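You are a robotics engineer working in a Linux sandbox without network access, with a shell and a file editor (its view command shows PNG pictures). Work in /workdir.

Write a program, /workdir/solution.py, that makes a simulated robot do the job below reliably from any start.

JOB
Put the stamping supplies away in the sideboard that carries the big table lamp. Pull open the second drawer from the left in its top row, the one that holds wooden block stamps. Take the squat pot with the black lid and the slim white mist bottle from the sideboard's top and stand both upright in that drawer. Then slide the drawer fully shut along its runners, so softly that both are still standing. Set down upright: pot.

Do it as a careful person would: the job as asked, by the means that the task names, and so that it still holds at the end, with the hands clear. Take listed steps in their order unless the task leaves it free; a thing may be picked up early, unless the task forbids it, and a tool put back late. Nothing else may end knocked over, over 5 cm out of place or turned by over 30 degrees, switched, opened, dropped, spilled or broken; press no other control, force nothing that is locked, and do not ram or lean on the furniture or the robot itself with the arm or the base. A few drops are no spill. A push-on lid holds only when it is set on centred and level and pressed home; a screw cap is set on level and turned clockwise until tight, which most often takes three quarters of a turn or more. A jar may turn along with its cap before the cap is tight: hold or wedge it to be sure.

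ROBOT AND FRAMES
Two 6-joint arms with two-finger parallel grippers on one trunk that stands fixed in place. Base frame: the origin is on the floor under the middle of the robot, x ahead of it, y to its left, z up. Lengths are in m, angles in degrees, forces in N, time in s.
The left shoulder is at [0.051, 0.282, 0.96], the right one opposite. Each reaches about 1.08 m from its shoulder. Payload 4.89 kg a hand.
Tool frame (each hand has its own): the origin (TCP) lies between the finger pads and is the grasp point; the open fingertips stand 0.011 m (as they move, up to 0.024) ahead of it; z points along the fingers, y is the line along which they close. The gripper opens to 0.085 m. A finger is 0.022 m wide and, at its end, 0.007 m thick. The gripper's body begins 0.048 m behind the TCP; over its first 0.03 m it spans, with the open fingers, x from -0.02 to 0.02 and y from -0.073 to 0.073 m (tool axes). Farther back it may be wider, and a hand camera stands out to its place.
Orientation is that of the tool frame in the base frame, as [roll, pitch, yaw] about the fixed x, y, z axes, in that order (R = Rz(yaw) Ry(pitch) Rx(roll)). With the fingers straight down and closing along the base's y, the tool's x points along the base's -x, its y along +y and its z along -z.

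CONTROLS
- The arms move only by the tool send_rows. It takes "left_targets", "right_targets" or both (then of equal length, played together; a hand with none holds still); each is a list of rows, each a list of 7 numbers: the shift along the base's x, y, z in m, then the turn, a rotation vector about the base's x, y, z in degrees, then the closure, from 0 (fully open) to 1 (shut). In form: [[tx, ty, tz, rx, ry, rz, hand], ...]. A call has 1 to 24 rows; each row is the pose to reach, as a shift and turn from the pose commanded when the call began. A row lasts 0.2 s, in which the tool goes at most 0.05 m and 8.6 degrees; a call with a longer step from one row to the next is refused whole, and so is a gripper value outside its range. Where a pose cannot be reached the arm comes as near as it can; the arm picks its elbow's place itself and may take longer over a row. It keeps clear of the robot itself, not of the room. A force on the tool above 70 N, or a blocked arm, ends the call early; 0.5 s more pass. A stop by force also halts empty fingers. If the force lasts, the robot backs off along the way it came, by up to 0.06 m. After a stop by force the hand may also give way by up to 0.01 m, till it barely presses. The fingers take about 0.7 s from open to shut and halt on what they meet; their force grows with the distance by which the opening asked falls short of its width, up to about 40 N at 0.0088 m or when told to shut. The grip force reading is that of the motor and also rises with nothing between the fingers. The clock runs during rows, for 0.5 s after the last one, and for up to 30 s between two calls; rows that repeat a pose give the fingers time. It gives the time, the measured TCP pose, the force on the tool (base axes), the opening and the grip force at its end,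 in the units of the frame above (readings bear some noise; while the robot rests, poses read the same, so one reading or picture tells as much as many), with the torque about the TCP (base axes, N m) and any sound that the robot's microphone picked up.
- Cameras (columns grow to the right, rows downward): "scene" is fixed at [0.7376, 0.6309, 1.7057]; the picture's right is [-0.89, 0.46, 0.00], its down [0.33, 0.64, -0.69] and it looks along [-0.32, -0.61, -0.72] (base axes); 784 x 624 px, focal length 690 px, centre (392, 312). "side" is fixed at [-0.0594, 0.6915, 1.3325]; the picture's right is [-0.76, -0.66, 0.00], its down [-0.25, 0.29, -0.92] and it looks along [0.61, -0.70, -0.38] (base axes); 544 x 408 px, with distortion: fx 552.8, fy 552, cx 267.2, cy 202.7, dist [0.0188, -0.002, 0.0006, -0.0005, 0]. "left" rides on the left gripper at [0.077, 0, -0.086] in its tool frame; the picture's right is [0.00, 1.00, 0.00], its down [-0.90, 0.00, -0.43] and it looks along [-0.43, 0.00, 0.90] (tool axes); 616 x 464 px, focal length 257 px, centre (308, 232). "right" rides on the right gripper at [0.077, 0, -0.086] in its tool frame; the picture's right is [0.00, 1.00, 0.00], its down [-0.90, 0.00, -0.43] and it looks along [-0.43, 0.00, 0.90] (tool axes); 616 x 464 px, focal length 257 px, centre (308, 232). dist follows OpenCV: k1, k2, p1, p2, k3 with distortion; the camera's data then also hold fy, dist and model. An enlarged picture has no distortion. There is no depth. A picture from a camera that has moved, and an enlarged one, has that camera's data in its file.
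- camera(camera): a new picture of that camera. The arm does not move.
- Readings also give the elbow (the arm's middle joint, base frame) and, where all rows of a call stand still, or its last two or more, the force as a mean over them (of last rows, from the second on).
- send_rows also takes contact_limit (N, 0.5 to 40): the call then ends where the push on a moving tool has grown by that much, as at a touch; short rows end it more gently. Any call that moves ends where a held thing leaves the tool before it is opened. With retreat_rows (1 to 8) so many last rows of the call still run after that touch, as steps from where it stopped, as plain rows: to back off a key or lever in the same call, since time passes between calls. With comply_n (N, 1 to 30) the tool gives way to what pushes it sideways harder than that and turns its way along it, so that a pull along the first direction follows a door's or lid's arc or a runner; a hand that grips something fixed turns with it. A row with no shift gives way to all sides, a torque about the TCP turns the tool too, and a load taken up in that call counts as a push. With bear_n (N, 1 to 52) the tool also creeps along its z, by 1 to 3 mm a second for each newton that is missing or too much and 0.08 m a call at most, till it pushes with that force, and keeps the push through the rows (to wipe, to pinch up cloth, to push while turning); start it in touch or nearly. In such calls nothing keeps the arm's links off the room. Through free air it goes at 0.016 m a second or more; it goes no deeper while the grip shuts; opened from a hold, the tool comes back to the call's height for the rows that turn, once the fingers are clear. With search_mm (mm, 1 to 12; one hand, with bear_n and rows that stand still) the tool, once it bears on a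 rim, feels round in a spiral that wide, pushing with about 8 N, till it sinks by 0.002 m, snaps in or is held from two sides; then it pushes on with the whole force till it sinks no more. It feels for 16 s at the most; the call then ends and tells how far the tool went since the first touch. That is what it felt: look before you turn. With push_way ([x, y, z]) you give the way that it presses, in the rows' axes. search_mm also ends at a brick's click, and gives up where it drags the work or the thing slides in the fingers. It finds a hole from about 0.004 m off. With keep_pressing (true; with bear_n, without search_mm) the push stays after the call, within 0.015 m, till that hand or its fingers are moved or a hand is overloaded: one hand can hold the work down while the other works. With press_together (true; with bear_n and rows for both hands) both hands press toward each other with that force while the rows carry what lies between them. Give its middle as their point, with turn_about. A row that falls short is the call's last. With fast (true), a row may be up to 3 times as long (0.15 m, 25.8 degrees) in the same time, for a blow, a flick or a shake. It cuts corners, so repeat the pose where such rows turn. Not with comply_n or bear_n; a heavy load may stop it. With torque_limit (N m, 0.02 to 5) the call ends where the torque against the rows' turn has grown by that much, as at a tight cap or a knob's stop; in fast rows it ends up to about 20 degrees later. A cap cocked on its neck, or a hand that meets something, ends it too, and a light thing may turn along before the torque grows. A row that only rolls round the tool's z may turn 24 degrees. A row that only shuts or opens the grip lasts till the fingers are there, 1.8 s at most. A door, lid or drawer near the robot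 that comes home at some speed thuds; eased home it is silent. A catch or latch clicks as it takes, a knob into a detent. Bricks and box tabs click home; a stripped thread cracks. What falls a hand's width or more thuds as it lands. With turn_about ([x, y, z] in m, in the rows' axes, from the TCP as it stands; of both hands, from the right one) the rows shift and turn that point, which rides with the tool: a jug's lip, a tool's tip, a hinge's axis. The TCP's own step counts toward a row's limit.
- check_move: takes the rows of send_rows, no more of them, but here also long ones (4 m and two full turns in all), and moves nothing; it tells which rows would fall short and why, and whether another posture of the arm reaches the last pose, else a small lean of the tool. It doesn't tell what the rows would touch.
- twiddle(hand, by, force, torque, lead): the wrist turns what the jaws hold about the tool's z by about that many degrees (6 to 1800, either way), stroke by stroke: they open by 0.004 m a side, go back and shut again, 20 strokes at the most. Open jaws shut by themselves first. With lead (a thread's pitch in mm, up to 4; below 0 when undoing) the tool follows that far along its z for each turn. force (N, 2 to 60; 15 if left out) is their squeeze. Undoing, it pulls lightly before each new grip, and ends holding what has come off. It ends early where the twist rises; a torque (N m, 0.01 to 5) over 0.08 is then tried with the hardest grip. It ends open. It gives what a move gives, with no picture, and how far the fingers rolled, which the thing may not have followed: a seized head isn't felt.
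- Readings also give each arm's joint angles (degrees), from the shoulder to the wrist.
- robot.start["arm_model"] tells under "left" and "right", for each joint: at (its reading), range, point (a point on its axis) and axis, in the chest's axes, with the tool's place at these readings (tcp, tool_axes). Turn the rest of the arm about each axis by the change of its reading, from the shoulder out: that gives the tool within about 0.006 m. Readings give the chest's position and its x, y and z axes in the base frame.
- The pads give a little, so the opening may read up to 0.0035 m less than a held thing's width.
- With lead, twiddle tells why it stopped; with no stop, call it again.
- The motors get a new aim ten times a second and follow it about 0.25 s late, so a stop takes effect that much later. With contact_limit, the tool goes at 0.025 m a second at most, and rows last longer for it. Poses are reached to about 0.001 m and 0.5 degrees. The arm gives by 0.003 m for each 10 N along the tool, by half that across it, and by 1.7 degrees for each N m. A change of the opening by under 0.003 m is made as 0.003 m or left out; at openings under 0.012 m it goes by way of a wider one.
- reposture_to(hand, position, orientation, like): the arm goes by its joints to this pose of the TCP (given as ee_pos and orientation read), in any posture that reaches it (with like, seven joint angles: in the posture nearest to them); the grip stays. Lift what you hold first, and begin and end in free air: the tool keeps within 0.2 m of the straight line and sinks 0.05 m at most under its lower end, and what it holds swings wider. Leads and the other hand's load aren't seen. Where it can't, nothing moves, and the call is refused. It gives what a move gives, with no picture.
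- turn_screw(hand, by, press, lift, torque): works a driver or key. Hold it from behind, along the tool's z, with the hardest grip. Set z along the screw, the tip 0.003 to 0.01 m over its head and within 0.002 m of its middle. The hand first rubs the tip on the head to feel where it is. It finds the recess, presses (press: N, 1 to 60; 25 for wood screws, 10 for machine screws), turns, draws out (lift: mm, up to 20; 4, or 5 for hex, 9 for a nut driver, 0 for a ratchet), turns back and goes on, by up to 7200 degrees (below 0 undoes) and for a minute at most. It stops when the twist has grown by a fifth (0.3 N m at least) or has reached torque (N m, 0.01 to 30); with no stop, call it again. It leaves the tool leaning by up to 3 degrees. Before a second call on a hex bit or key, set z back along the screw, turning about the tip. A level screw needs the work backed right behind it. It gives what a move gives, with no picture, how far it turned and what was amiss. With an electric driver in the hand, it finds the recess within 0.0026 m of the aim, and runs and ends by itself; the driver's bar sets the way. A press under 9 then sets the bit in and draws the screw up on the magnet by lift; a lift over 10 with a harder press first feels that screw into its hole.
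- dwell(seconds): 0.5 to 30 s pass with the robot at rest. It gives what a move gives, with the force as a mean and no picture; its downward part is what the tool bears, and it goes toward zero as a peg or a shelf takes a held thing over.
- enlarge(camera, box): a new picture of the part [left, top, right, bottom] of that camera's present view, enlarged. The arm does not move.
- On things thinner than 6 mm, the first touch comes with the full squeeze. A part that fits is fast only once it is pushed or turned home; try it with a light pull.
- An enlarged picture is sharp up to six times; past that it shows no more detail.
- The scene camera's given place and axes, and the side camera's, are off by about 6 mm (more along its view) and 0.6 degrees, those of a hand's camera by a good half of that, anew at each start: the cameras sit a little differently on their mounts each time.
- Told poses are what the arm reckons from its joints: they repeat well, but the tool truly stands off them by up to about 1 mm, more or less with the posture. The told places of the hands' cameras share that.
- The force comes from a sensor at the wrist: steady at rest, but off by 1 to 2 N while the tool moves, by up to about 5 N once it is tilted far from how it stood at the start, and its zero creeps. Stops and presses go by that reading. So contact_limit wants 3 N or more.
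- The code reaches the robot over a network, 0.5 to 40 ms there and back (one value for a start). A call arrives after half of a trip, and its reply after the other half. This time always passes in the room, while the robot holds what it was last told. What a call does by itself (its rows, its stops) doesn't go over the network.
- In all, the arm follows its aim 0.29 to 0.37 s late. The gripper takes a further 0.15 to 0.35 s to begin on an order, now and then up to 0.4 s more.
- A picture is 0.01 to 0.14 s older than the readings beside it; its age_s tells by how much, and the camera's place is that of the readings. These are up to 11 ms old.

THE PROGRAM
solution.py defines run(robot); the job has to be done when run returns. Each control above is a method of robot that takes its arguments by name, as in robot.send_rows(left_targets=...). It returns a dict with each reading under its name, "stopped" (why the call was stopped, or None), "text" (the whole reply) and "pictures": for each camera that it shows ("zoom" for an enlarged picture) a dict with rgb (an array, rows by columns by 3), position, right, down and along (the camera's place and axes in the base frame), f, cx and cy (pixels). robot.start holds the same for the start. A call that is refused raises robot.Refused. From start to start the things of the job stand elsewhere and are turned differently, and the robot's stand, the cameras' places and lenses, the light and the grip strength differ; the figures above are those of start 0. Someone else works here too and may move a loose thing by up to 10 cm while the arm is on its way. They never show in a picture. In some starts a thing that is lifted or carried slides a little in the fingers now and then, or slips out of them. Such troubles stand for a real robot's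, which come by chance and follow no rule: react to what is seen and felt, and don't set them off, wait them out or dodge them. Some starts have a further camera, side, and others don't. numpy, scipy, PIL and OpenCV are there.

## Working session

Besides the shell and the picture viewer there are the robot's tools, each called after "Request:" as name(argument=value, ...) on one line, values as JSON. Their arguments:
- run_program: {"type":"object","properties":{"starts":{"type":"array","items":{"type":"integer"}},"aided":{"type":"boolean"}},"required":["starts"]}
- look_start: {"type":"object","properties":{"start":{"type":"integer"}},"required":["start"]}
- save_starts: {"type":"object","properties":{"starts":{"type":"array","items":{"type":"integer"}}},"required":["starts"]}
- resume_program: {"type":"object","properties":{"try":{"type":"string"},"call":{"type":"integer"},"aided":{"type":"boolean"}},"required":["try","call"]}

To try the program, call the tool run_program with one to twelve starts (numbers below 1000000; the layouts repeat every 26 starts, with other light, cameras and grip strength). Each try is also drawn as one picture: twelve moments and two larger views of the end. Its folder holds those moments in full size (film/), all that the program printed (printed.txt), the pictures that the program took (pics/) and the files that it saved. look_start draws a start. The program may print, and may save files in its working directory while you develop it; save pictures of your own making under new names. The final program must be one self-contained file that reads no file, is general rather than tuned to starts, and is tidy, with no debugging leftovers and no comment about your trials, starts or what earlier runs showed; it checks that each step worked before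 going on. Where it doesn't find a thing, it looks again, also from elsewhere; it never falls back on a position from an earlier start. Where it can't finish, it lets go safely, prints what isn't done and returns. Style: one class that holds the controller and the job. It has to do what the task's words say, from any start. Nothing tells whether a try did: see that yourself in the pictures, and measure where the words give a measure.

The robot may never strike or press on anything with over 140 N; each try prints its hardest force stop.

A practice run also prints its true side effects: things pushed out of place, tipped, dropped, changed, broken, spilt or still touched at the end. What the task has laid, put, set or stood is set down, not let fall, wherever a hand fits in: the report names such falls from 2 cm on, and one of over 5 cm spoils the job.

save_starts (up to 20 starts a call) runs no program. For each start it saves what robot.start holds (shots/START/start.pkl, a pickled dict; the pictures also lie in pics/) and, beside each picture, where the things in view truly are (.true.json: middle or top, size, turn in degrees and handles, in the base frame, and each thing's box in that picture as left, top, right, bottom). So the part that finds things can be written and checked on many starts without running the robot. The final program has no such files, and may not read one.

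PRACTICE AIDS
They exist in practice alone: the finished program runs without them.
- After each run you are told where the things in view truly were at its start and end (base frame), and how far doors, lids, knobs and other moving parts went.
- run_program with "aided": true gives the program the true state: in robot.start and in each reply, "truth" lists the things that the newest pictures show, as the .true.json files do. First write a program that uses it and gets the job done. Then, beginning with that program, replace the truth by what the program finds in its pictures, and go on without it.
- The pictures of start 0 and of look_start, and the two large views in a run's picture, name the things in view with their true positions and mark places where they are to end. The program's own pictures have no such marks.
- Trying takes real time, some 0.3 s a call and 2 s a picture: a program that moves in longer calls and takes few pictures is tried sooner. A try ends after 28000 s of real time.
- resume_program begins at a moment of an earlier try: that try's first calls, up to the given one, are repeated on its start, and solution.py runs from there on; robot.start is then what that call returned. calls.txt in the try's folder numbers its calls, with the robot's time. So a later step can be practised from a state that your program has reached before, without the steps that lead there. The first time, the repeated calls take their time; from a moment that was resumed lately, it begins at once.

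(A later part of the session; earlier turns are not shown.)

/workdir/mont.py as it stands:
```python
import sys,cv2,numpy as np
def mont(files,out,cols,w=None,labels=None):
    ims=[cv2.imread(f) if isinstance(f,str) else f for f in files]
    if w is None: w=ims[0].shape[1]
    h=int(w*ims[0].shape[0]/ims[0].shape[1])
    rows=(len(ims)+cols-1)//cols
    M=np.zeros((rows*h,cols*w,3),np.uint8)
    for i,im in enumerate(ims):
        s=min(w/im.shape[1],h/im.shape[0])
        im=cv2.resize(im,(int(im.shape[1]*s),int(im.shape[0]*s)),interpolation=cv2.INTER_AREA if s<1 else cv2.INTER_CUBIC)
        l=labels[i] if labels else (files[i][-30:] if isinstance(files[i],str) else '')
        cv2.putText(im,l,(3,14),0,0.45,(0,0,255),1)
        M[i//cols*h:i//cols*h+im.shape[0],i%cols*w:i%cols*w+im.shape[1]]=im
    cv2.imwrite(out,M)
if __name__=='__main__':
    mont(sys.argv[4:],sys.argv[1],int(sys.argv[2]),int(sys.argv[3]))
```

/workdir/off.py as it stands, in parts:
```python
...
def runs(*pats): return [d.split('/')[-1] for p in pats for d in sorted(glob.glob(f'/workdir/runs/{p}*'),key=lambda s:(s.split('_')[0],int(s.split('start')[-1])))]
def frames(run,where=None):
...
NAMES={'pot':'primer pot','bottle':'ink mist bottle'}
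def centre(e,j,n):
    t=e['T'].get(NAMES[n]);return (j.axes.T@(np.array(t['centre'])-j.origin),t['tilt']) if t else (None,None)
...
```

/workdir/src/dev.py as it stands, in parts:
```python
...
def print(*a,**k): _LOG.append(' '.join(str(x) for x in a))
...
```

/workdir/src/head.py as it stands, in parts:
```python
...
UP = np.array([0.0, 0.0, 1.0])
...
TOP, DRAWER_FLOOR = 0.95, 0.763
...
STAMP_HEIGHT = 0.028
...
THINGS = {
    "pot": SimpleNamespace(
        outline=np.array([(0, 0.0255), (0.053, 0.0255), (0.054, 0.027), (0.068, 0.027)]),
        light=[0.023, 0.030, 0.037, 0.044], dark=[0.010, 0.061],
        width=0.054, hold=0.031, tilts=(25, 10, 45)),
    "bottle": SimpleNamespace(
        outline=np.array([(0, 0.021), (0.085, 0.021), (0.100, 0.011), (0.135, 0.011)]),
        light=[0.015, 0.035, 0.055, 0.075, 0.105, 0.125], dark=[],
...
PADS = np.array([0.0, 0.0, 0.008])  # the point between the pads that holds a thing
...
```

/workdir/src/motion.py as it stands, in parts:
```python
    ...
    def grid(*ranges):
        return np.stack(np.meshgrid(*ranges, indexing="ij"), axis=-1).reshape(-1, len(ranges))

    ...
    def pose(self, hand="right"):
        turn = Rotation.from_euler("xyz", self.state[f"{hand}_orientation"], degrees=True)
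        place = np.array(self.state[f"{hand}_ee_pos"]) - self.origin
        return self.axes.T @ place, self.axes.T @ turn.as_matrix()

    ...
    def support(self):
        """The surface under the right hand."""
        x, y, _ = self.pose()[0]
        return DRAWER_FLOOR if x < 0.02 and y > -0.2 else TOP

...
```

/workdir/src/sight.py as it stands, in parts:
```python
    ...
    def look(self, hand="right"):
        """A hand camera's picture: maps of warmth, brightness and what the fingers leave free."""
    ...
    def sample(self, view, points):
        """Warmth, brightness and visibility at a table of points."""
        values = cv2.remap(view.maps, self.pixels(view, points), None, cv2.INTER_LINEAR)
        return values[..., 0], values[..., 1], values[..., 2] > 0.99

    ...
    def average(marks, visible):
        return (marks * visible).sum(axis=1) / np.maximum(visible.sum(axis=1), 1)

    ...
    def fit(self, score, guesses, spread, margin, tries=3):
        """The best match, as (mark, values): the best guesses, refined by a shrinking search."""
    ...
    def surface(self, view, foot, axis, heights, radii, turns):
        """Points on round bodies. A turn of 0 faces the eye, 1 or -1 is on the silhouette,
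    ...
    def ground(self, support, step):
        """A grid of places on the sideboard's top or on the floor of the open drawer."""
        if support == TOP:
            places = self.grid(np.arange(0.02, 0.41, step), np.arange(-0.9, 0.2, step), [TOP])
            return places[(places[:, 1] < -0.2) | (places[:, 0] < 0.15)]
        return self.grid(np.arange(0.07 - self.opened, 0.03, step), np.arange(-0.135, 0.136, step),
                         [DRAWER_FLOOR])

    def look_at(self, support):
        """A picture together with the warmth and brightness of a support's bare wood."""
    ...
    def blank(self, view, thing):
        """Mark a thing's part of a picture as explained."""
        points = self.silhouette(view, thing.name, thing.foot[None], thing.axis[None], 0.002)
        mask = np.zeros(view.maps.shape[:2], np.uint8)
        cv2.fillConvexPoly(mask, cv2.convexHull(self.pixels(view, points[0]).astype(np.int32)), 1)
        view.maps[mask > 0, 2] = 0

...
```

View /workdir/v/a.png

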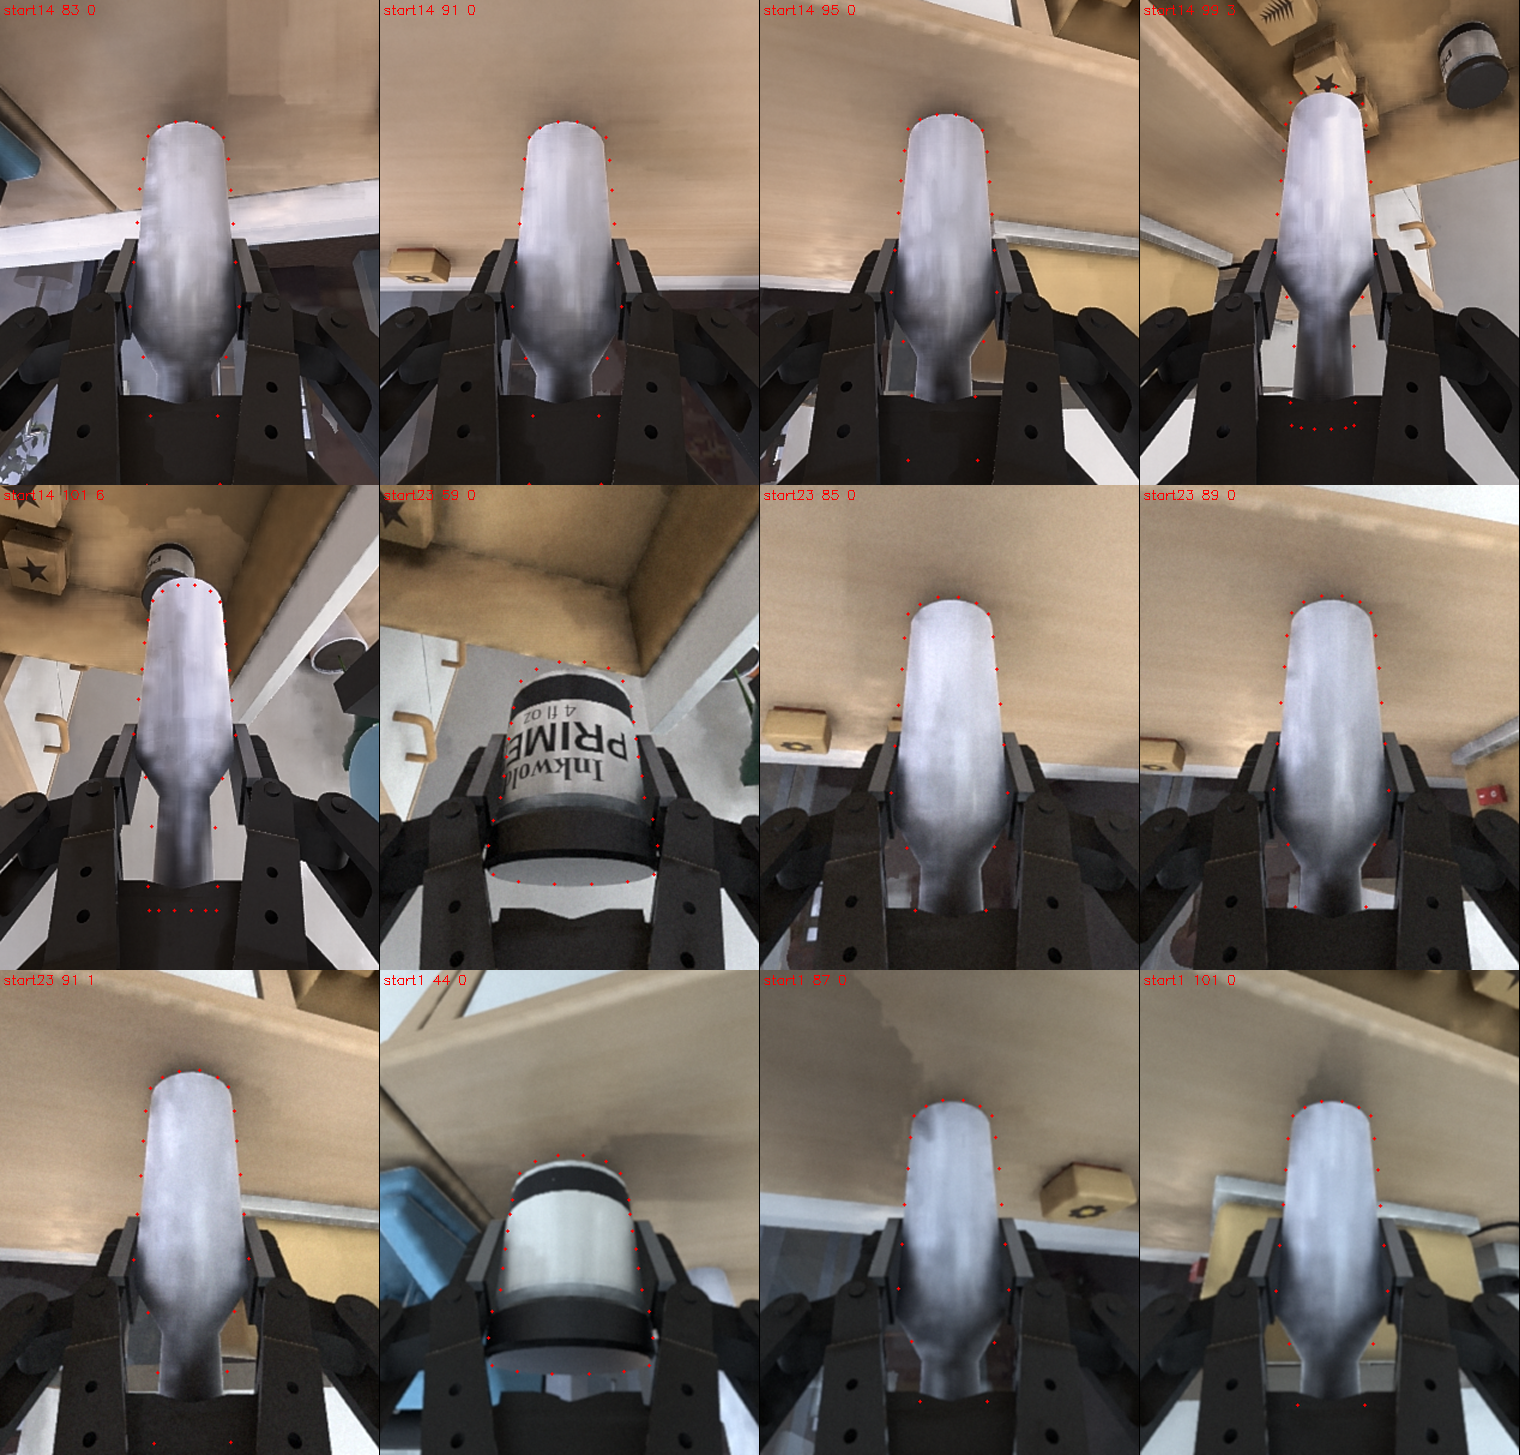

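```bash
cd /workdir && cat > h2.py <<'EOF'
from off import *
hs=np.arange(-.01,.145,.00025);rs=np.arange(0.0001,.04,.00025)
acc={}
for r in runs('009','010'):
    for e,h,j in frames(r,['see_hold','track']):
        v=j.look()
        for n in THINGS:
            c,t=centre(e,j,n)
            if c is None or t>0 or np.linalg.norm(c-v.eye)>.2 or not any(x['name']==NAMES[n] for x in e['truth']): continue
            foot=c-UP*THINGS[n].outline[-1,0]/2
            g=j.grid(hs,rs)
            for s in(-1,1):
                P=j.surface(v,foot[None],UP[None],g[:,0],g[:,1],np.full(len(g),s*1.)).reshape(len(hs),len(rs),3)
                w,l,f=j.sample(v,P)
                G_=np.hypot(np.gradient(w,axis=1)/.2,np.gradient(l,axis=1)/.8);G_=np.minimum(G_,.5)
                a=acc.setdefault((n,'held' if j.held else 'free'),[0,0]);a[0]=a[0]+G_*f;a[1]=a[1]+f
            # front profile
            pr=np.interp(hs,*THINGS[n].outline.T)
            w,l,f=j.sample(v,j.surface(v,foot[None],UP[None],hs,pr,0*hs))
ims=[]
for k,(a,b) in sorted(acc.items()):
    M=a/np.maximum(b,1);im=cv2.cvtColor(np.clip(M/M.max()*330,0,255).astype(np.uint8),cv2.COLOR_GRAY2BGR)
    for hh in np.arange(0,.14,.01): im[int(round((hh+.01)/.00025)),-8:]=(0,255,0)
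    for rr in(.01,.02,.03): im[:10,int(rr/.00025)]=(0,255,0)
    ims.append(cv2.resize(im[::-1],None,fx=1.5,fy=1.5))
    print(k,[(round(hh*1e3),round(rs[M[int(round((hh+.01)/.00025))].argmax()]*1e3,1)) for hh in (np.arange(0,.136,.004) if k[0]=='bottle' else np.arange(0,.07,.003))])
cv2.imwrite('v/a.png',np.hstack(ims))
EOF
python3 h2.py
```

```text
('bottle', 'free') [(0, np.float64(19.8)), (4, np.float64(20.4)), (8, np.float64(20.1)), (12, np.float64(20.6)), (16, np.float64(20.4)), (20, np.float64(20.6)), (24, np.float64(20.4)), (28, np.float64(20.6)), (32, np.float64(20.6)), (36, np.float64(20.6)), (40, np.float64(20.6)), (44, np.float64(20.6)), (48, np.float64(20.8)), (52, np.float64(20.8)), (56, np.float64(20.8)), (60, np.float64(20.8)), (64, np.float64(20.8)), (68, np.float64(20.8)), (72, np.float64(21.1)), (76, np.float64(21.1)), (80, np.float64(21.1)), (84, np.float64(21.4)), (88, np.float64(20.8)), (92, np.float64(17.8)), (96, np.float64(14.4)), (100, np.float64(11.4)), (104, np.float64(10.6)), (108, np.float64(10.8)), (112, np.float64(10.8)), (116, np.float64(10.8)), (120, np.float64(10.8)), (124, np.float64(11.1)), (128, np.float64(11.1)), (132, np.float64(11.4))]
('bottle', 'held') [(0, np.float64(19.6)), (4, np.float64(19.6)), (8, np.float64(19.6)), (12, np.float64(19.6)), (16, np.float64(19.6)), (20, np.float64(19.6)), (24, np.float64(19.6)), (28, np.float64(19.8)), (32, np.float64(19.8)), (36, np.float64(19.8)), (40, np.float64(19.8)), (44, np.float64(19.8)), (48, np.float64(19.8)), (52, np.float64(20.1)), (56, np.float64(20.6)), (60, np.float64(20.4)), (64, np.float64(20.4)), (68, np.float64(20.6)), (72, np.float64(20.8)), (76, np.float64(31.6)), (80, np.float64(29.4)), (84, np.float64(24.8)), (88, np.float64(24.8)), (92, np.float64(22.6)), (96, np.float64(20.4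)), (100, np.float64(10.1)), (104, np.float64(10.1)), (108, np.float64(10.1)), (112, np.float64(17.6)), (116, np.float64(0.1)), (120, np.float64(0.1)), (124, np.float64(0.1)), (128, np.float64(0.1)), (132, np.float64(0.1))]
('pot', 'free') [(0, np.float64(24.8)), (3, np.float64(25.1)), (6, np.float64(25.1)), (9, np.float64(25.4)), (12, np.float64(25.8)), (15, np.float64(26.1)), (18, np.float64(26.4)), (21, np.float64(26.4)), (24, np.float64(26.4)), (27, np.float64(26.4)), (30, np.float64(26.4)), (33, np.float64(26.4)), (36, np.float64(26.1)), (39, np.float64(26.4)), (42, np.float64(26.4)), (45, np.float64(26.4)), (48, np.float64(25.6)), (51, np.float64(25.1)), (54, np.float64(25.6)), (57, np.float64(26.1)), (60, np.float64(26.4)), (63, np.float64(26.6)), (66, np.float64(26.6)), (69, np.float64(26.1))]
('pot', 'held') [(0, np.float64(24.8)), (3, np.float64(25.1)), (6, np.float64(25.4)), (9, np.float64(25.6)), (12, np.float64(25.1)), (15, np.float64(25.6)), (18, np.float64(26.1)), (21, np.float64(26.4)), (24, np.float64(25.8)), (27, np.float64(25.4)), (30, np.float64(24.4)), (33, np.float64(24.1)), (36, np.float64(23.3)), (39, np.float64(23.8)), (42, np.float64(24.1)), (45, np.float64(24.4)), (48, np.float64(24.4)), (51, np.float64(21.8)), (54, np.float64(25.6)), (57, np.float64(25.6)), (60, np.float64(26.4)), (63, np.float64(26.4)), (66, np.float64(25.4)), (69, np.float64(24.6))]
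```

View /workdir/v/a.png

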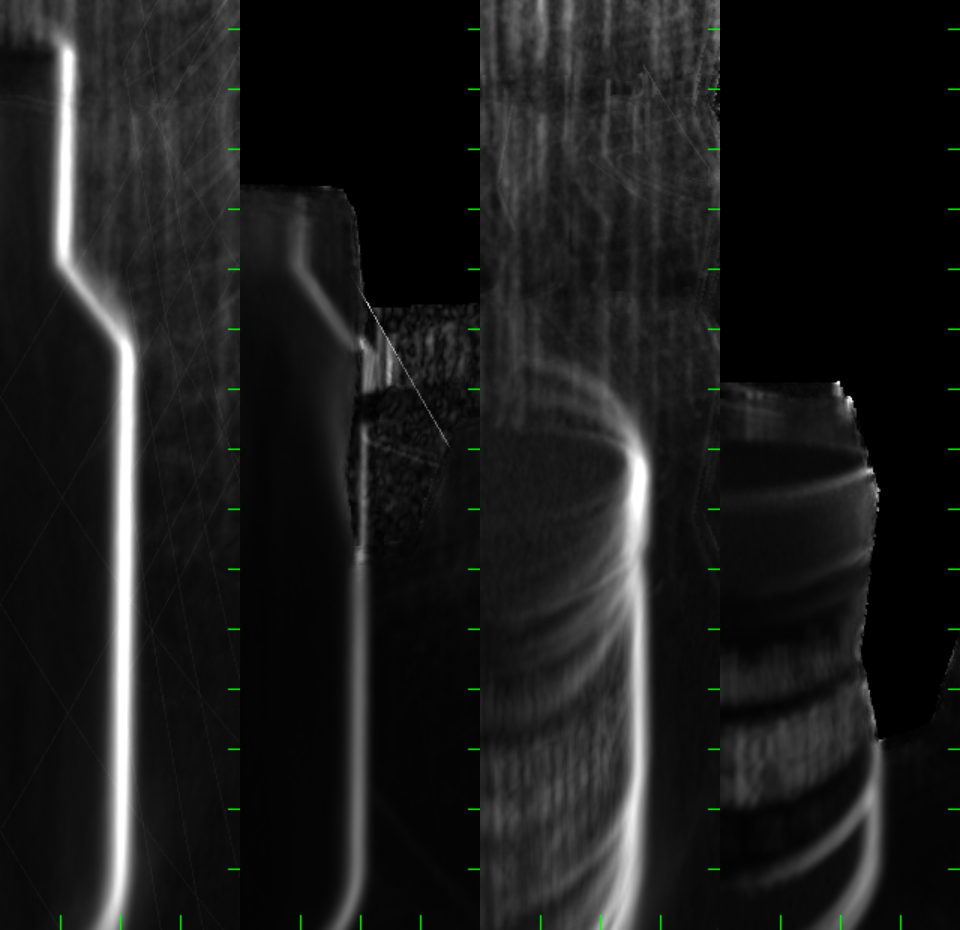

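```bash
cd /workdir && sed -i 's/(0, 0.021), (0.085, 0.021), (0.100, 0.011), (0.135, 0.011)/(0, 0.0197), (0.087, 0.0209), (0.1005, 0.0103), (0.135, 0.011)/; s/(0, 0.0255), (0.053, 0.0255), (0.054, 0.027), (0.068, 0.027)/(0, 0.025), (0.018, 0.026), (0.053, 0.0255), (0.068, 0.0267)/' src/head.py && cat > h3.py <<'EOF'
from off import *
hs=np.arange(-.006,.075,.0005)
acc=[]
for r in runs('009','010'):
    for e,h,j in frames(r,['see_hold','track']):
        v=j.look();n='pot'
        c,t=centre(e,j,n)
        if c is None or t>0 or np.linalg.norm(c-v.eye)>.14 or j.held: continue
        foot=c-UP*.034
        g=j.grid(hs,np.linspace(-.5,.5,9))
        w,l,f=j.sample(v,j.surface(v,foot[None],UP[None],g[:,0],np.interp(g[:,0],*THINGS[n].outline.T),g[:,1]))
        l=np.median(l.reshape(len(hs),9),axis=1);acc.append(l-l[60:90].mean())
acc=np.array(acc);print(len(acc))
print([(round(h*1e3),round(float(x),1)) for h,x in zip(hs[::2],np.median(acc,0)[::2])])
EOF
python3 h3.py
```

```text
8
[(-6, -0.5), (-5, -0.5), (-4, -0.5), (-3, -0.5), (-2, -0.6), (-1, -0.6), (0, -0.7), (1, -0.7), (2, -0.7), (3, -0.6), (4, -0.4), (5, -0.5), (6, -0.5), (7, -0.9), (8, -1.2), (9, -1.3), (10, -1.3), (11, -1.3), (12, -1.3), (13, -1.3), (14, -1.3), (15, -1.3), (16, -1.3), (17, -1.2), (18, -0.9), (19, -0.1), (20, -0.1), (21, 0.0), (22, 0.0), (23, 0.0), (24, 0.0), (25, 0.0), (26, 0.0), (27, 0.0), (28, -0.0), (29, -0.0), (30, -0.0), (31, -0.0), (32, -0.1), (33, -0.0), (34, -0.0), (35, -0.0), (36, -0.0), (37, 0.0), (38, 0.0), (39, 0.0), (40, 0.0), (41, 0.1), (42, 0.0), (43, 0.1), (44, 0.1), (45, 0.1), (46, 0.1), (47, 0.1), (48, 0.1), (49, 0.1), (50, 0.1), (51, 0.0), (52, -0.1), (53, -0.2), (54, -0.3), (55, -0.5), (56, -1.0), (57, -1.1), (58, -1.3), (59, -1.3), (60, -1.3), (61, -1.3), (62, -1.3), (63, -1.3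), (64, -1.3), (65, -1.3), (66, -1.3), (67, -1.4), (68, -1.4), (69, -1.4), (70, -1.3), (71, -1.3), (72, -1.3), (73, -1.4), (74, -1.3)]
```

```bash
cd /workdir && cat > h4.py <<'EOF'
from off import *
import sys
RINGS={'pot':[.0065,.018,.055],'bottle':[]}
def score(j,v,name,foot,axis,margin):
    heights,radii=THINGS[name].outline.T
    along=np.repeat(np.arange(.004,heights[-1],.003),2);sides=np.resize([-1.,1.],len(along))
    rr=np.interp(along,heights,radii)
    wt=1+2*(np.abs(np.interp(along+.002,heights,radii)-np.interp(along-.002,heights,radii))>.001)
    arc=np.linspace(-.75,.75,11);rh,rt=j.grid([0]+RINGS[name],arc).T
    S=[j.sample(v,np.concatenate([j.surface(v,foot,axis,along,rr+g,sides),j.surface(v,foot,axis,rh-g,np.interp(rh,heights,radii),rt)],axis=1)) for g in(-margin,margin)]
    step=np.hypot((S[0][0]-S[1][0])/.2,(S[0][1]-S[1][1])/.6)
    w=np.r_[wt,np.full(len(rh),2)]
    return j.average(np.tanh(step),(S[0][2]&S[1][2])*w)
res=[]
for r in runs(*sys.argv[1:]):
    last=None
    for e,h,j in frames(r,['see_hold']):
        v=j.look();p,a=j.pose();H=j.held;n=H.name;c,tilt=centre(e,j,n);hh=THINGS[n].outline[-1,0]
        if last is None or last[0]!=n or e['n']-last[1]>8:
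            ax=H.axis.copy();f0=H.foot.copy();ac=np.cross([0,1,0],ax)
            m,o=j.fit(lambda x,mg:score(j,v,n,p+(f0+x*ac)@a.T,np.tile(a@ax,(len(x),1)),mg),j.grid(np.arange(-.008,.0081,.001)),[.001],.002,1)
            f0=f0+o*ac;c0=a.T@(c-p);t0=tilt
            print(r,n,'offset',o.round(4),'err',((f0+ax*hh/2-c0)@ac*1e3).round(1))
        last=(n,e['n'])
        def poses(x):
            rot=R.from_rotvec(x[:,1:]*[0,1,0]).as_matrix()
            foot=PADS+np.einsum('nij,nj->ni',rot,f0-x[:,:1]*ax-PADS);return p+foot@a.T,(rot@ax)@a.T
        sc=lambda x,mg:score(j,v,n,*poses(x),mg)
        m1,x1=j.fit(sc,j.grid(np.arange(-.01,.06,.001),[0.]),[.001,0],.002,2)
        m2,x2=j.fit(sc,j.grid(np.arange(-.01,.06,.0015),np.linspace(-.5,.5,33)),[.001,.02],.002)
        ts=-(a.T@(c-p)-c0)@ax
        res.append((n=='pot',ts*1e3,x1[0]*1e3,x2[0]*1e3,np.degrees(x2[1]),m1,m2))
        if ts>.003 or abs(x1[0]-ts)>.003 or abs(x2[0]-ts)>.004 or abs(x2[1])>.09: print('   ',e['n'],f'true {ts*1e3:.0f} tilt {tilt} | 1D {x1[0]*1e3:.0f} ({m1:.2f}) | 2D {x2[0]*1e3:.0f} {np.degrees(x2[1]):.0f} ({m2:.2f})')
res=np.array(res)
for k in(1,0):
    q=res[res[:,0]==k];print(len(q),'1D err',np.abs(q[:,2]-q[:,1]).max(),'2D err',np.percentile(np.abs(q[:,3]-q[:,1]),[50,90,100]),'pitch',np.percentile(np.abs(q[:,4]),[50,90,100]),'min mark',q[:,5].min())
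EOF
python3 h4.py 009 010
```

```text
009_start0 pot offset [0.0004] err 1.2
009_start0 bottle offset [-0.0037] err 0.8
009_start1 pot offset [-0.0005] err -0.3
009_start1 bottle offset [0.0017] err -0.8
010_start2 pot offset [0.0004] err 0.2
010_start2 bottle offset [-0.0034] err -0.3
    101 true -0 tilt 3 | 1D -1 (0.47) | 2D 4 -5 (0.59)
010_start3 pot offset [-0.0005] err -0.6
010_start3 bottle offset [-0.0015] err -1.3
010_start4 pot offset [-0.0013] err 0.6
    73 true -0 tilt 0 | 1D 0 (0.73) | 2D -1 -7 (0.75)
010_start4 bottle offset [-0.004] err 0.8
    97 true 0 tilt 0 | 1D 0 (0.62) | 2D 4 -5 (0.67)
    99 true 0 tilt 0 | 1D -0 (0.57) | 2D 4 -5 (0.62)
    101 true 0 tilt 0 | 1D 1 (0.63) | 2D 8 -8 (0.64)
    109 true -1 tilt 0 | 1D 1 (0.60) | 2D 4 -5 (0.71)
    111 true -1 tilt 0 | 1D 1 (0.48) | 2D 4 -5 (0.56)
010_start5 pot offset [0.0032] err 1.0
010_start5 bottle offset [-0.0054] err -1.0
    98 true -0 tilt 0 | 1D 3 (0.79) | 2D 3 -2 (0.83)
    100 true 0 tilt 0 | 1D 3 (0.70) | 2D 4 -2 (0.74)
010_start9 pot offset [-0.0033] err 0.8
010_start9 bottle offset [-0.0037] err 1.3
010_start10 pot offset [-0.0022] err -0.2
010_start10 bottle offset [0.0013] err 0.8
010_start14 pot offset [-0.0015] err -0.4
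010_start14 bottle offset [-0.0013] err -0.5
    95 true 6 tilt 0 | 1D 6 (0.79) | 2D 8 -2 (0.82)
    97 true 6 tilt 0 | 1D 6 (0.83) | 2D 9 -3 (0.90)
    99 true 21 tilt 3 | 1D 21 (0.84) | 2D 23 -2 (0.92)
    101 true 21 tilt 6 | 1D 20 (0.73) | 2D 23 -2 (0.84)
010_start23 pot offset [-0.0024] err -0.4
010_start23 bottle offset [-0.0066] err -2.1
    91 true 7 tilt 1 | 1D 8 (0.80) | 2D 10 -2 (0.82)
    93 true 6 tilt 1 | 1D 8 (0.79) | 2D 9 -1 (0.79)
    95 true 6 tilt 7 | 1D 8 (0.79) | 2D 9 -1 (0.79)
010_start23 bottle offset [-0.0028] err 0.2
98 1D err 1.805936743536226 2D err [0.432  1.6221 2.1622] pitch [0.9977 3.3078 6.9162] min mark 0.6366381254435206
93 1D err 3.226639766492167 2D err [2.0825 3.4949 7.8299] pitch [1.8314 3.3456 7.6458] min mark 0.47283387579325886
```

```bash
cd /workdir && cat > s1.py <<'EOF'
from off import *
import sys
ims=[];lab=[]
for r in sys.argv[1:]:
    for e,h,j in frames(r,['recognise','track']): pass
    k=0
    for e,h,j in frames(r):
        if h=='right' and not e['where'][1:] and e['where']==['stow_things'] and j.pose()[0][1]<-.3:
            v=j.look_at(TOP);im=e['bgr']
            S=[j.axes.T@(np.array(t['centre'])-j.origin) for t in e['truth'] if 'stamp' in t['name']]
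            print(r,[(t['name'],t.get('size')) for t in e['truth'] if 'stamp' in t['name']],np.round(S,3).tolist())
            ims.append(im[60:360,100:516]);lab.append(r);break
mont(ims,'v/a.png',2,760,lab)
EOF
python3 s1.py 009_start1 010_start3 010_start4 010_start9
```

```text
009_start1 [('flower block stamp', [0.048, 0.048, 0.028]), ('flower block stamp', [0.048, 0.048, 0.028])] [[0.321, -0.563, 0.964], [0.321, -0.663, 0.964]]
010_start3 [('flower block stamp', [0.048, 0.048, 0.028])] [[0.321, -0.654, 0.964]]
010_start4 [('flower block stamp', [0.048, 0.048, 0.028]), ('flower block stamp', [0.048, 0.048, 0.028])] [[0.27, -0.562, 0.964], [0.27, -0.462, 0.964]]
010_start9 [] []
```

View /workdir/v/a.png

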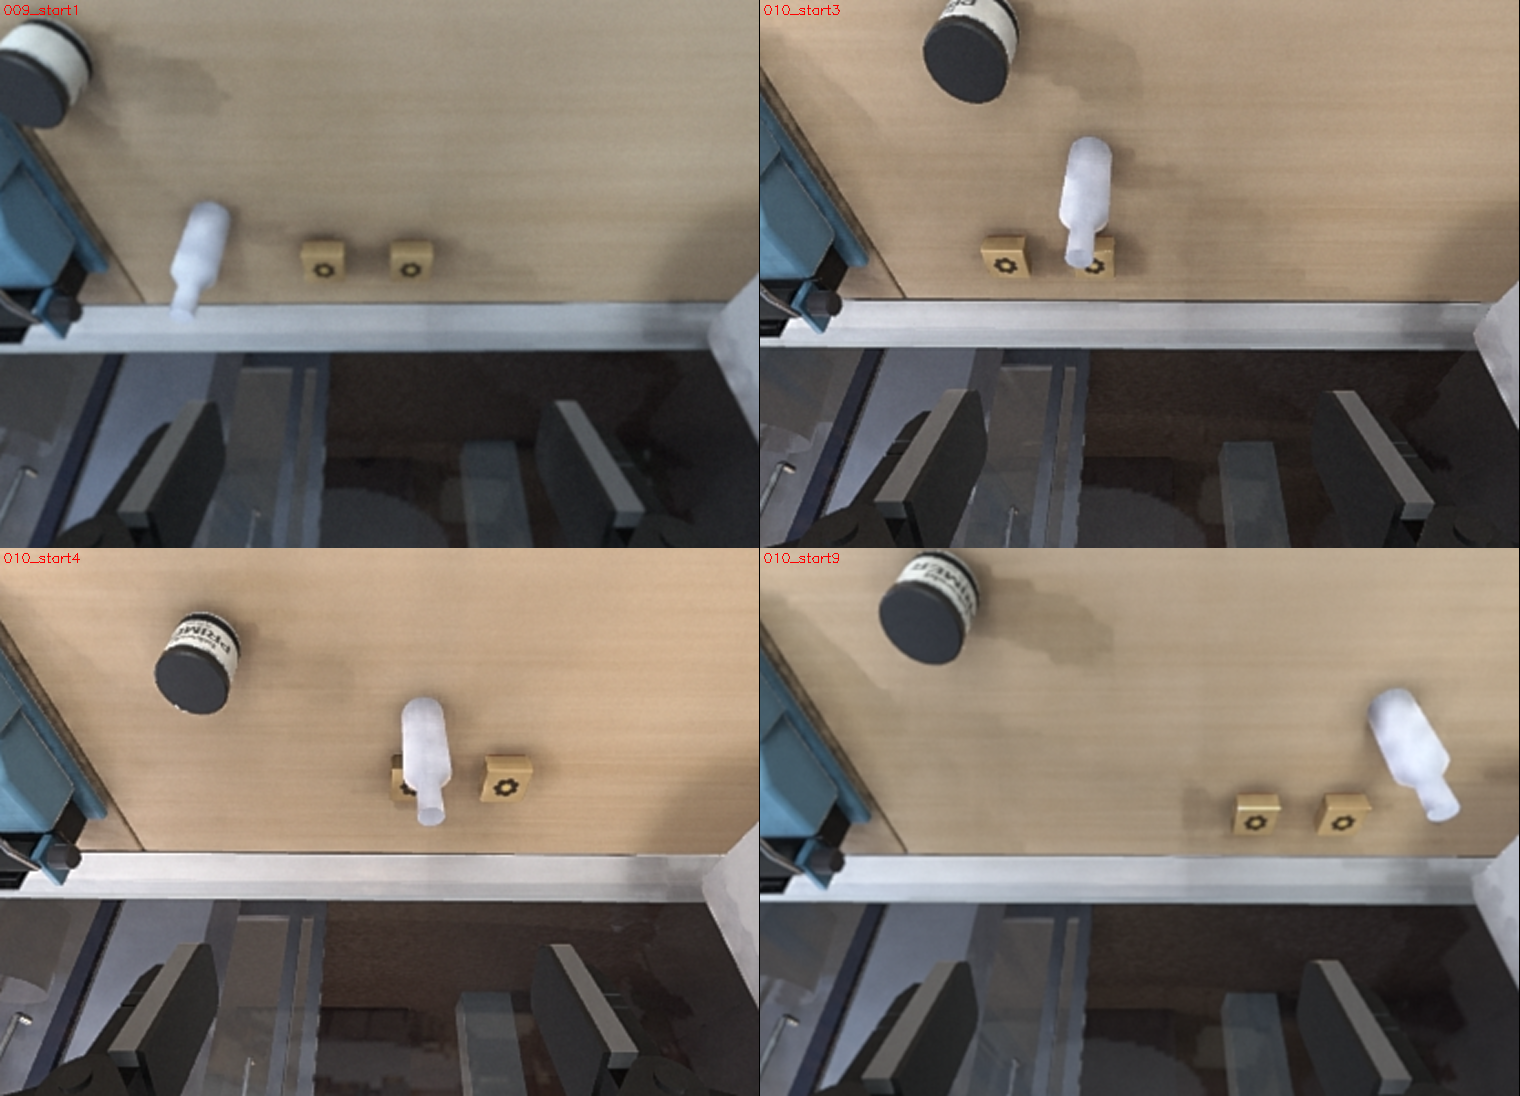

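```bash
cd /workdir && cat > s2.py <<'EOF'
from off import *
import sys
def marks(j,view):
    places = j.ground(view.support, 0.004) + STAMP_HEIGHT * UP
    if view.support == DRAWER_FLOOR: places += [0.04, 0, STAMP_HEIGHT]
    angles = np.radians(np.arange(0, 360, 30))
    ring = np.column_stack([np.cos(angles), np.sin(angles), 0 * angles])
    motif = np.vstack([radius * ring for radius in (0.003, 0.007, 0.011)])
    warm, light, visible = j.sample(view, places[:, None] + 0.02 * ring)
    dark = np.sort(j.sample(view, places[:, None] + motif)[1], axis=1)[:, :12].mean(axis=1)
    ok=(visible & (warm > view.wood[0] - 0.1)).all(axis=1)
    return places,(light.min(axis=1) - dark)*ok,warm.mean(1)-view.wood[0]
T_=[];F_=[]
for r in runs(*sys.argv[1:]):
    fr=[(e,j) for e,h,j in frames(r) if h=='right' and e['where'][:1] in(['stow_things'],['open_drawer']) and not j.held and (e['where'][0]=='stow_things' or len(e['where'])==1 and j.opened>.1)]
    S=np.array([j.axes.T@(np.array(t['centre'])-j.origin) for e,j in fr for t in e['truth'] if 'stamp' in t['name'] and t['centre'][2]>.95])
    if len(S): S=S[np.unique(S.round(2),axis=0,return_index=True)[1]]
    best={}
    for e,j in fr:
        s=j.support();v=j.look_at(s)
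        for n in THINGS:
            c,t=centre(e,j,n)
            if c is not None and (c[2]>.95)==(s==TOP): j.blank(v,SimpleNamespace(name=n,foot=c-UP*THINGS[n].outline[-1,0]/2,axis=UP))
        P,m,w=marks(j,v)
        SS=S if s==TOP else np.array([(.02,y,0) for y in(-.11,-.04,.04,.11)])
        if len(SS)==0: continue
        d=np.linalg.norm(P[:,None,:2]-SS[None,:,:2],axis=2)
        for k in range(len(SS)):
            i=np.argmax(m*(d[:,k]<.02))
            if d[i,k]<.02: best.setdefault((s,k),[]).append((round(float(m[i]),2),round(float(w[i]),2)))
        i=np.argmax(m*(d.min(1)>.04));F_.append((round(float(m[i]),2),round(float(w[i]),2),r,e['n'],P[i].round(2).tolist()))
    print(r,[(v[0],max(v)) if k[0]==TOP else max(v)[0] for k,v in sorted(best.items())])
for f in sorted(F_)[-12:]: print(f)
EOF
python3 s2.py 009 010
```

```text
009_start0 [0.72, 0.33, 0.86, 0.68, ((0.62, 0.13), (0.63, 0.12)), ((0.61, 0.12), (0.72, 0.12))]
009_start1 [0.63, 0.27, 0.81, 0.63, ((0.42, 0.17), (0.81, 0.18)), ((0.47, 0.13), (0.76, 0.14))]
010_start2 [0.76, 0.33, 0.81, 0.72, ((0.56, 0.14), (0.79, 0.15)), ((0.59, 0.13), (0.88, 0.13))]
010_start3 [0.73, 0.32, 0.83, 0.65, ((0.6, 0.12), (0.75, 0.15)), ((0.67, 0.11), (0.67, 0.11))]
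010_start4 [0.7, 0.34, 0.83, 0.64, ((0.76, 0.14), (0.78, 0.17)), ((0.71, 0.14), (0.73, 0.14))]
010_start5 [0.67, 0.25, 0.78, 0.68, ((0.51, 0.13), (0.84, 0.16)), ((0.59, 0.13), (0.95, 0.16))]
010_start9 [0.68, 0.24, 0.8, 0.63, ((0.51, 0.15), (0.74, 0.14)), ((0.57, 0.17), (0.57, 0.17))]
010_start10 [0.79, 0.31, 0.77, 0.62, ((0.7, 0.17), (0.88, 0.19)), ((0.71, 0.15), (0.89, 0.17))]
010_start14 [0.71, 0.31, 0.85, 0.71, ((0.63, 0.11), (0.88, 0.15)), ((0.59, 0.12), (0.67, 0.1))]
010_start23 [0.67, 0.28, 0.79, 0.64, ((0.59, 0.14), (0.59, 0.14)), ((0.55, 0.13), (0.76, 0.14))]
(0.5, 0.1, '010_start3', 33, [0.25, -0.76, 0.98])
(0.51, 0.1, '010_start10', 82, [0.24, -0.51, 0.98])
(0.52, -0.03, '010_start23', 121, [0.12, 0.08, 0.98])
(0.53, 0.18, '009_start1', 83, [0.28, -0.64, 0.98])
(0.54, 0.14, '010_start5', 39, [0.26, -0.62, 0.98])
(0.54, 0.14, '010_start5', 74, [0.3, -0.63, 0.98])
(0.56, 0.11, '010_start3', 35, [0.25, -0.76, 0.98])
(0.57, 0.0, '010_start23', 117, [0.14, 0.11, 0.98])
(0.63, 0.11, '010_start14', 37, [0.24, -0.63, 0.98])
(0.67, -0.01, '010_start23', 119, [0.14, 0.1, 0.98])
(0.69, 0.0, '010_start23', 115, [0.15, 0.12, 0.98])
(0.72, 0.16, '010_start5', 76, [0.29, -0.64, 0.98])
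```

```bash
cd /workdir && sed -i 's/        s=j.support();v=j.look_at(s)/        if j.pose()[0][2]<1.09 or j.support()==TOP and j.pose()[0][2]<1.13: continue\n        s=j.support();v=j.look_at(s)/; s/return places,(light.min(axis=1) - dark)\*ok,/return places,(light.min(axis=1) - dark+np.minimum(warm.mean(1)-view.wood[0],.15))*ok,/' s2.py && python3 s2.py 009 010
```

```text
009_start0 [0.74, 0.36, 0.85, 0.72, ((0.75, 0.13), (0.75, 0.13)), ((0.73, 0.12), (0.84, 0.12))]
009_start1 [0.68, 0.31, 0.79, 0.66, ((0.57, 0.17), (0.96, 0.18)), ((0.6, 0.13), (0.9, 0.14))]
010_start2 [0.79, 0.38, 0.82, 0.75, ((0.69, 0.14), (0.94, 0.15)), ((0.73, 0.13), (1.01, 0.15))]
010_start3 [0.76, 0.35, 0.83, 0.69, ((0.72, 0.12), (0.9, 0.15)), ((0.78, 0.11), (0.78, 0.11))]
010_start4 [0.71, 0.38, 0.81, 0.68, ((0.9, 0.14), (0.92, 0.19)), ((0.85, 0.14), (0.87, 0.14))]
010_start5 [0.71, 0.29, 0.76, 0.73, ((0.64, 0.13), (0.98, 0.16)), ((0.71, 0.13), (1.1, 0.16))]
010_start9 [0.72, 0.28, 0.79, 0.65, ((0.66, 0.15), (0.88, 0.14)), ((0.72, 0.17), (0.72, 0.17))]
010_start10 [0.84, 0.35, 0.74, 0.64, ((0.85, 0.17), (0.99, 0.19)), ((0.85, 0.15), (1.04, 0.17))]
010_start14 [0.75, 0.34, 0.83, 0.75, ((0.74, 0.11), (1.01, 0.14)), ((0.71, 0.12), (0.77, 0.11))]
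010_start23 [0.71, 0.33, 0.79, 0.68, ((0.07, 0.11), (0.73, 0.14)), ((0.68, 0.13), (0.91, 0.14))]
(0.34, 0.1, '010_start3', 73, [0.26, -0.75, 0.98])
(0.36, 0.12, '010_start9', 76, [0.3, -0.44, 0.98])
(0.38, 0.09, '010_start14', 31, [0.26, -0.71, 0.98])
(0.38, 0.11, '009_start0', 30, [0.27, -0.7, 0.98])
(0.38, 0.11, '010_start3', 31, [0.26, -0.76, 0.98])
(0.38, 0.13, '009_start1', 32, [0.29, -0.61, 0.98])
(0.42, 0.11, '010_start10', 76, [0.27, -0.52, 0.98])
(0.43, 0.11, '010_start5', 70, [0.3, -0.62, 0.98])
(0.43, 0.18, '010_start9', 31, [0.29, -0.42, 0.98])
(0.44, 0.13, '009_start1', 77, [0.3, -0.62, 0.98])
(0.47, 0.14, '010_start2', 73, [0.28, -0.62, 0.98])
(0.7, 0.0, '010_start23', 115, [0.15, 0.12, 0.98])
```

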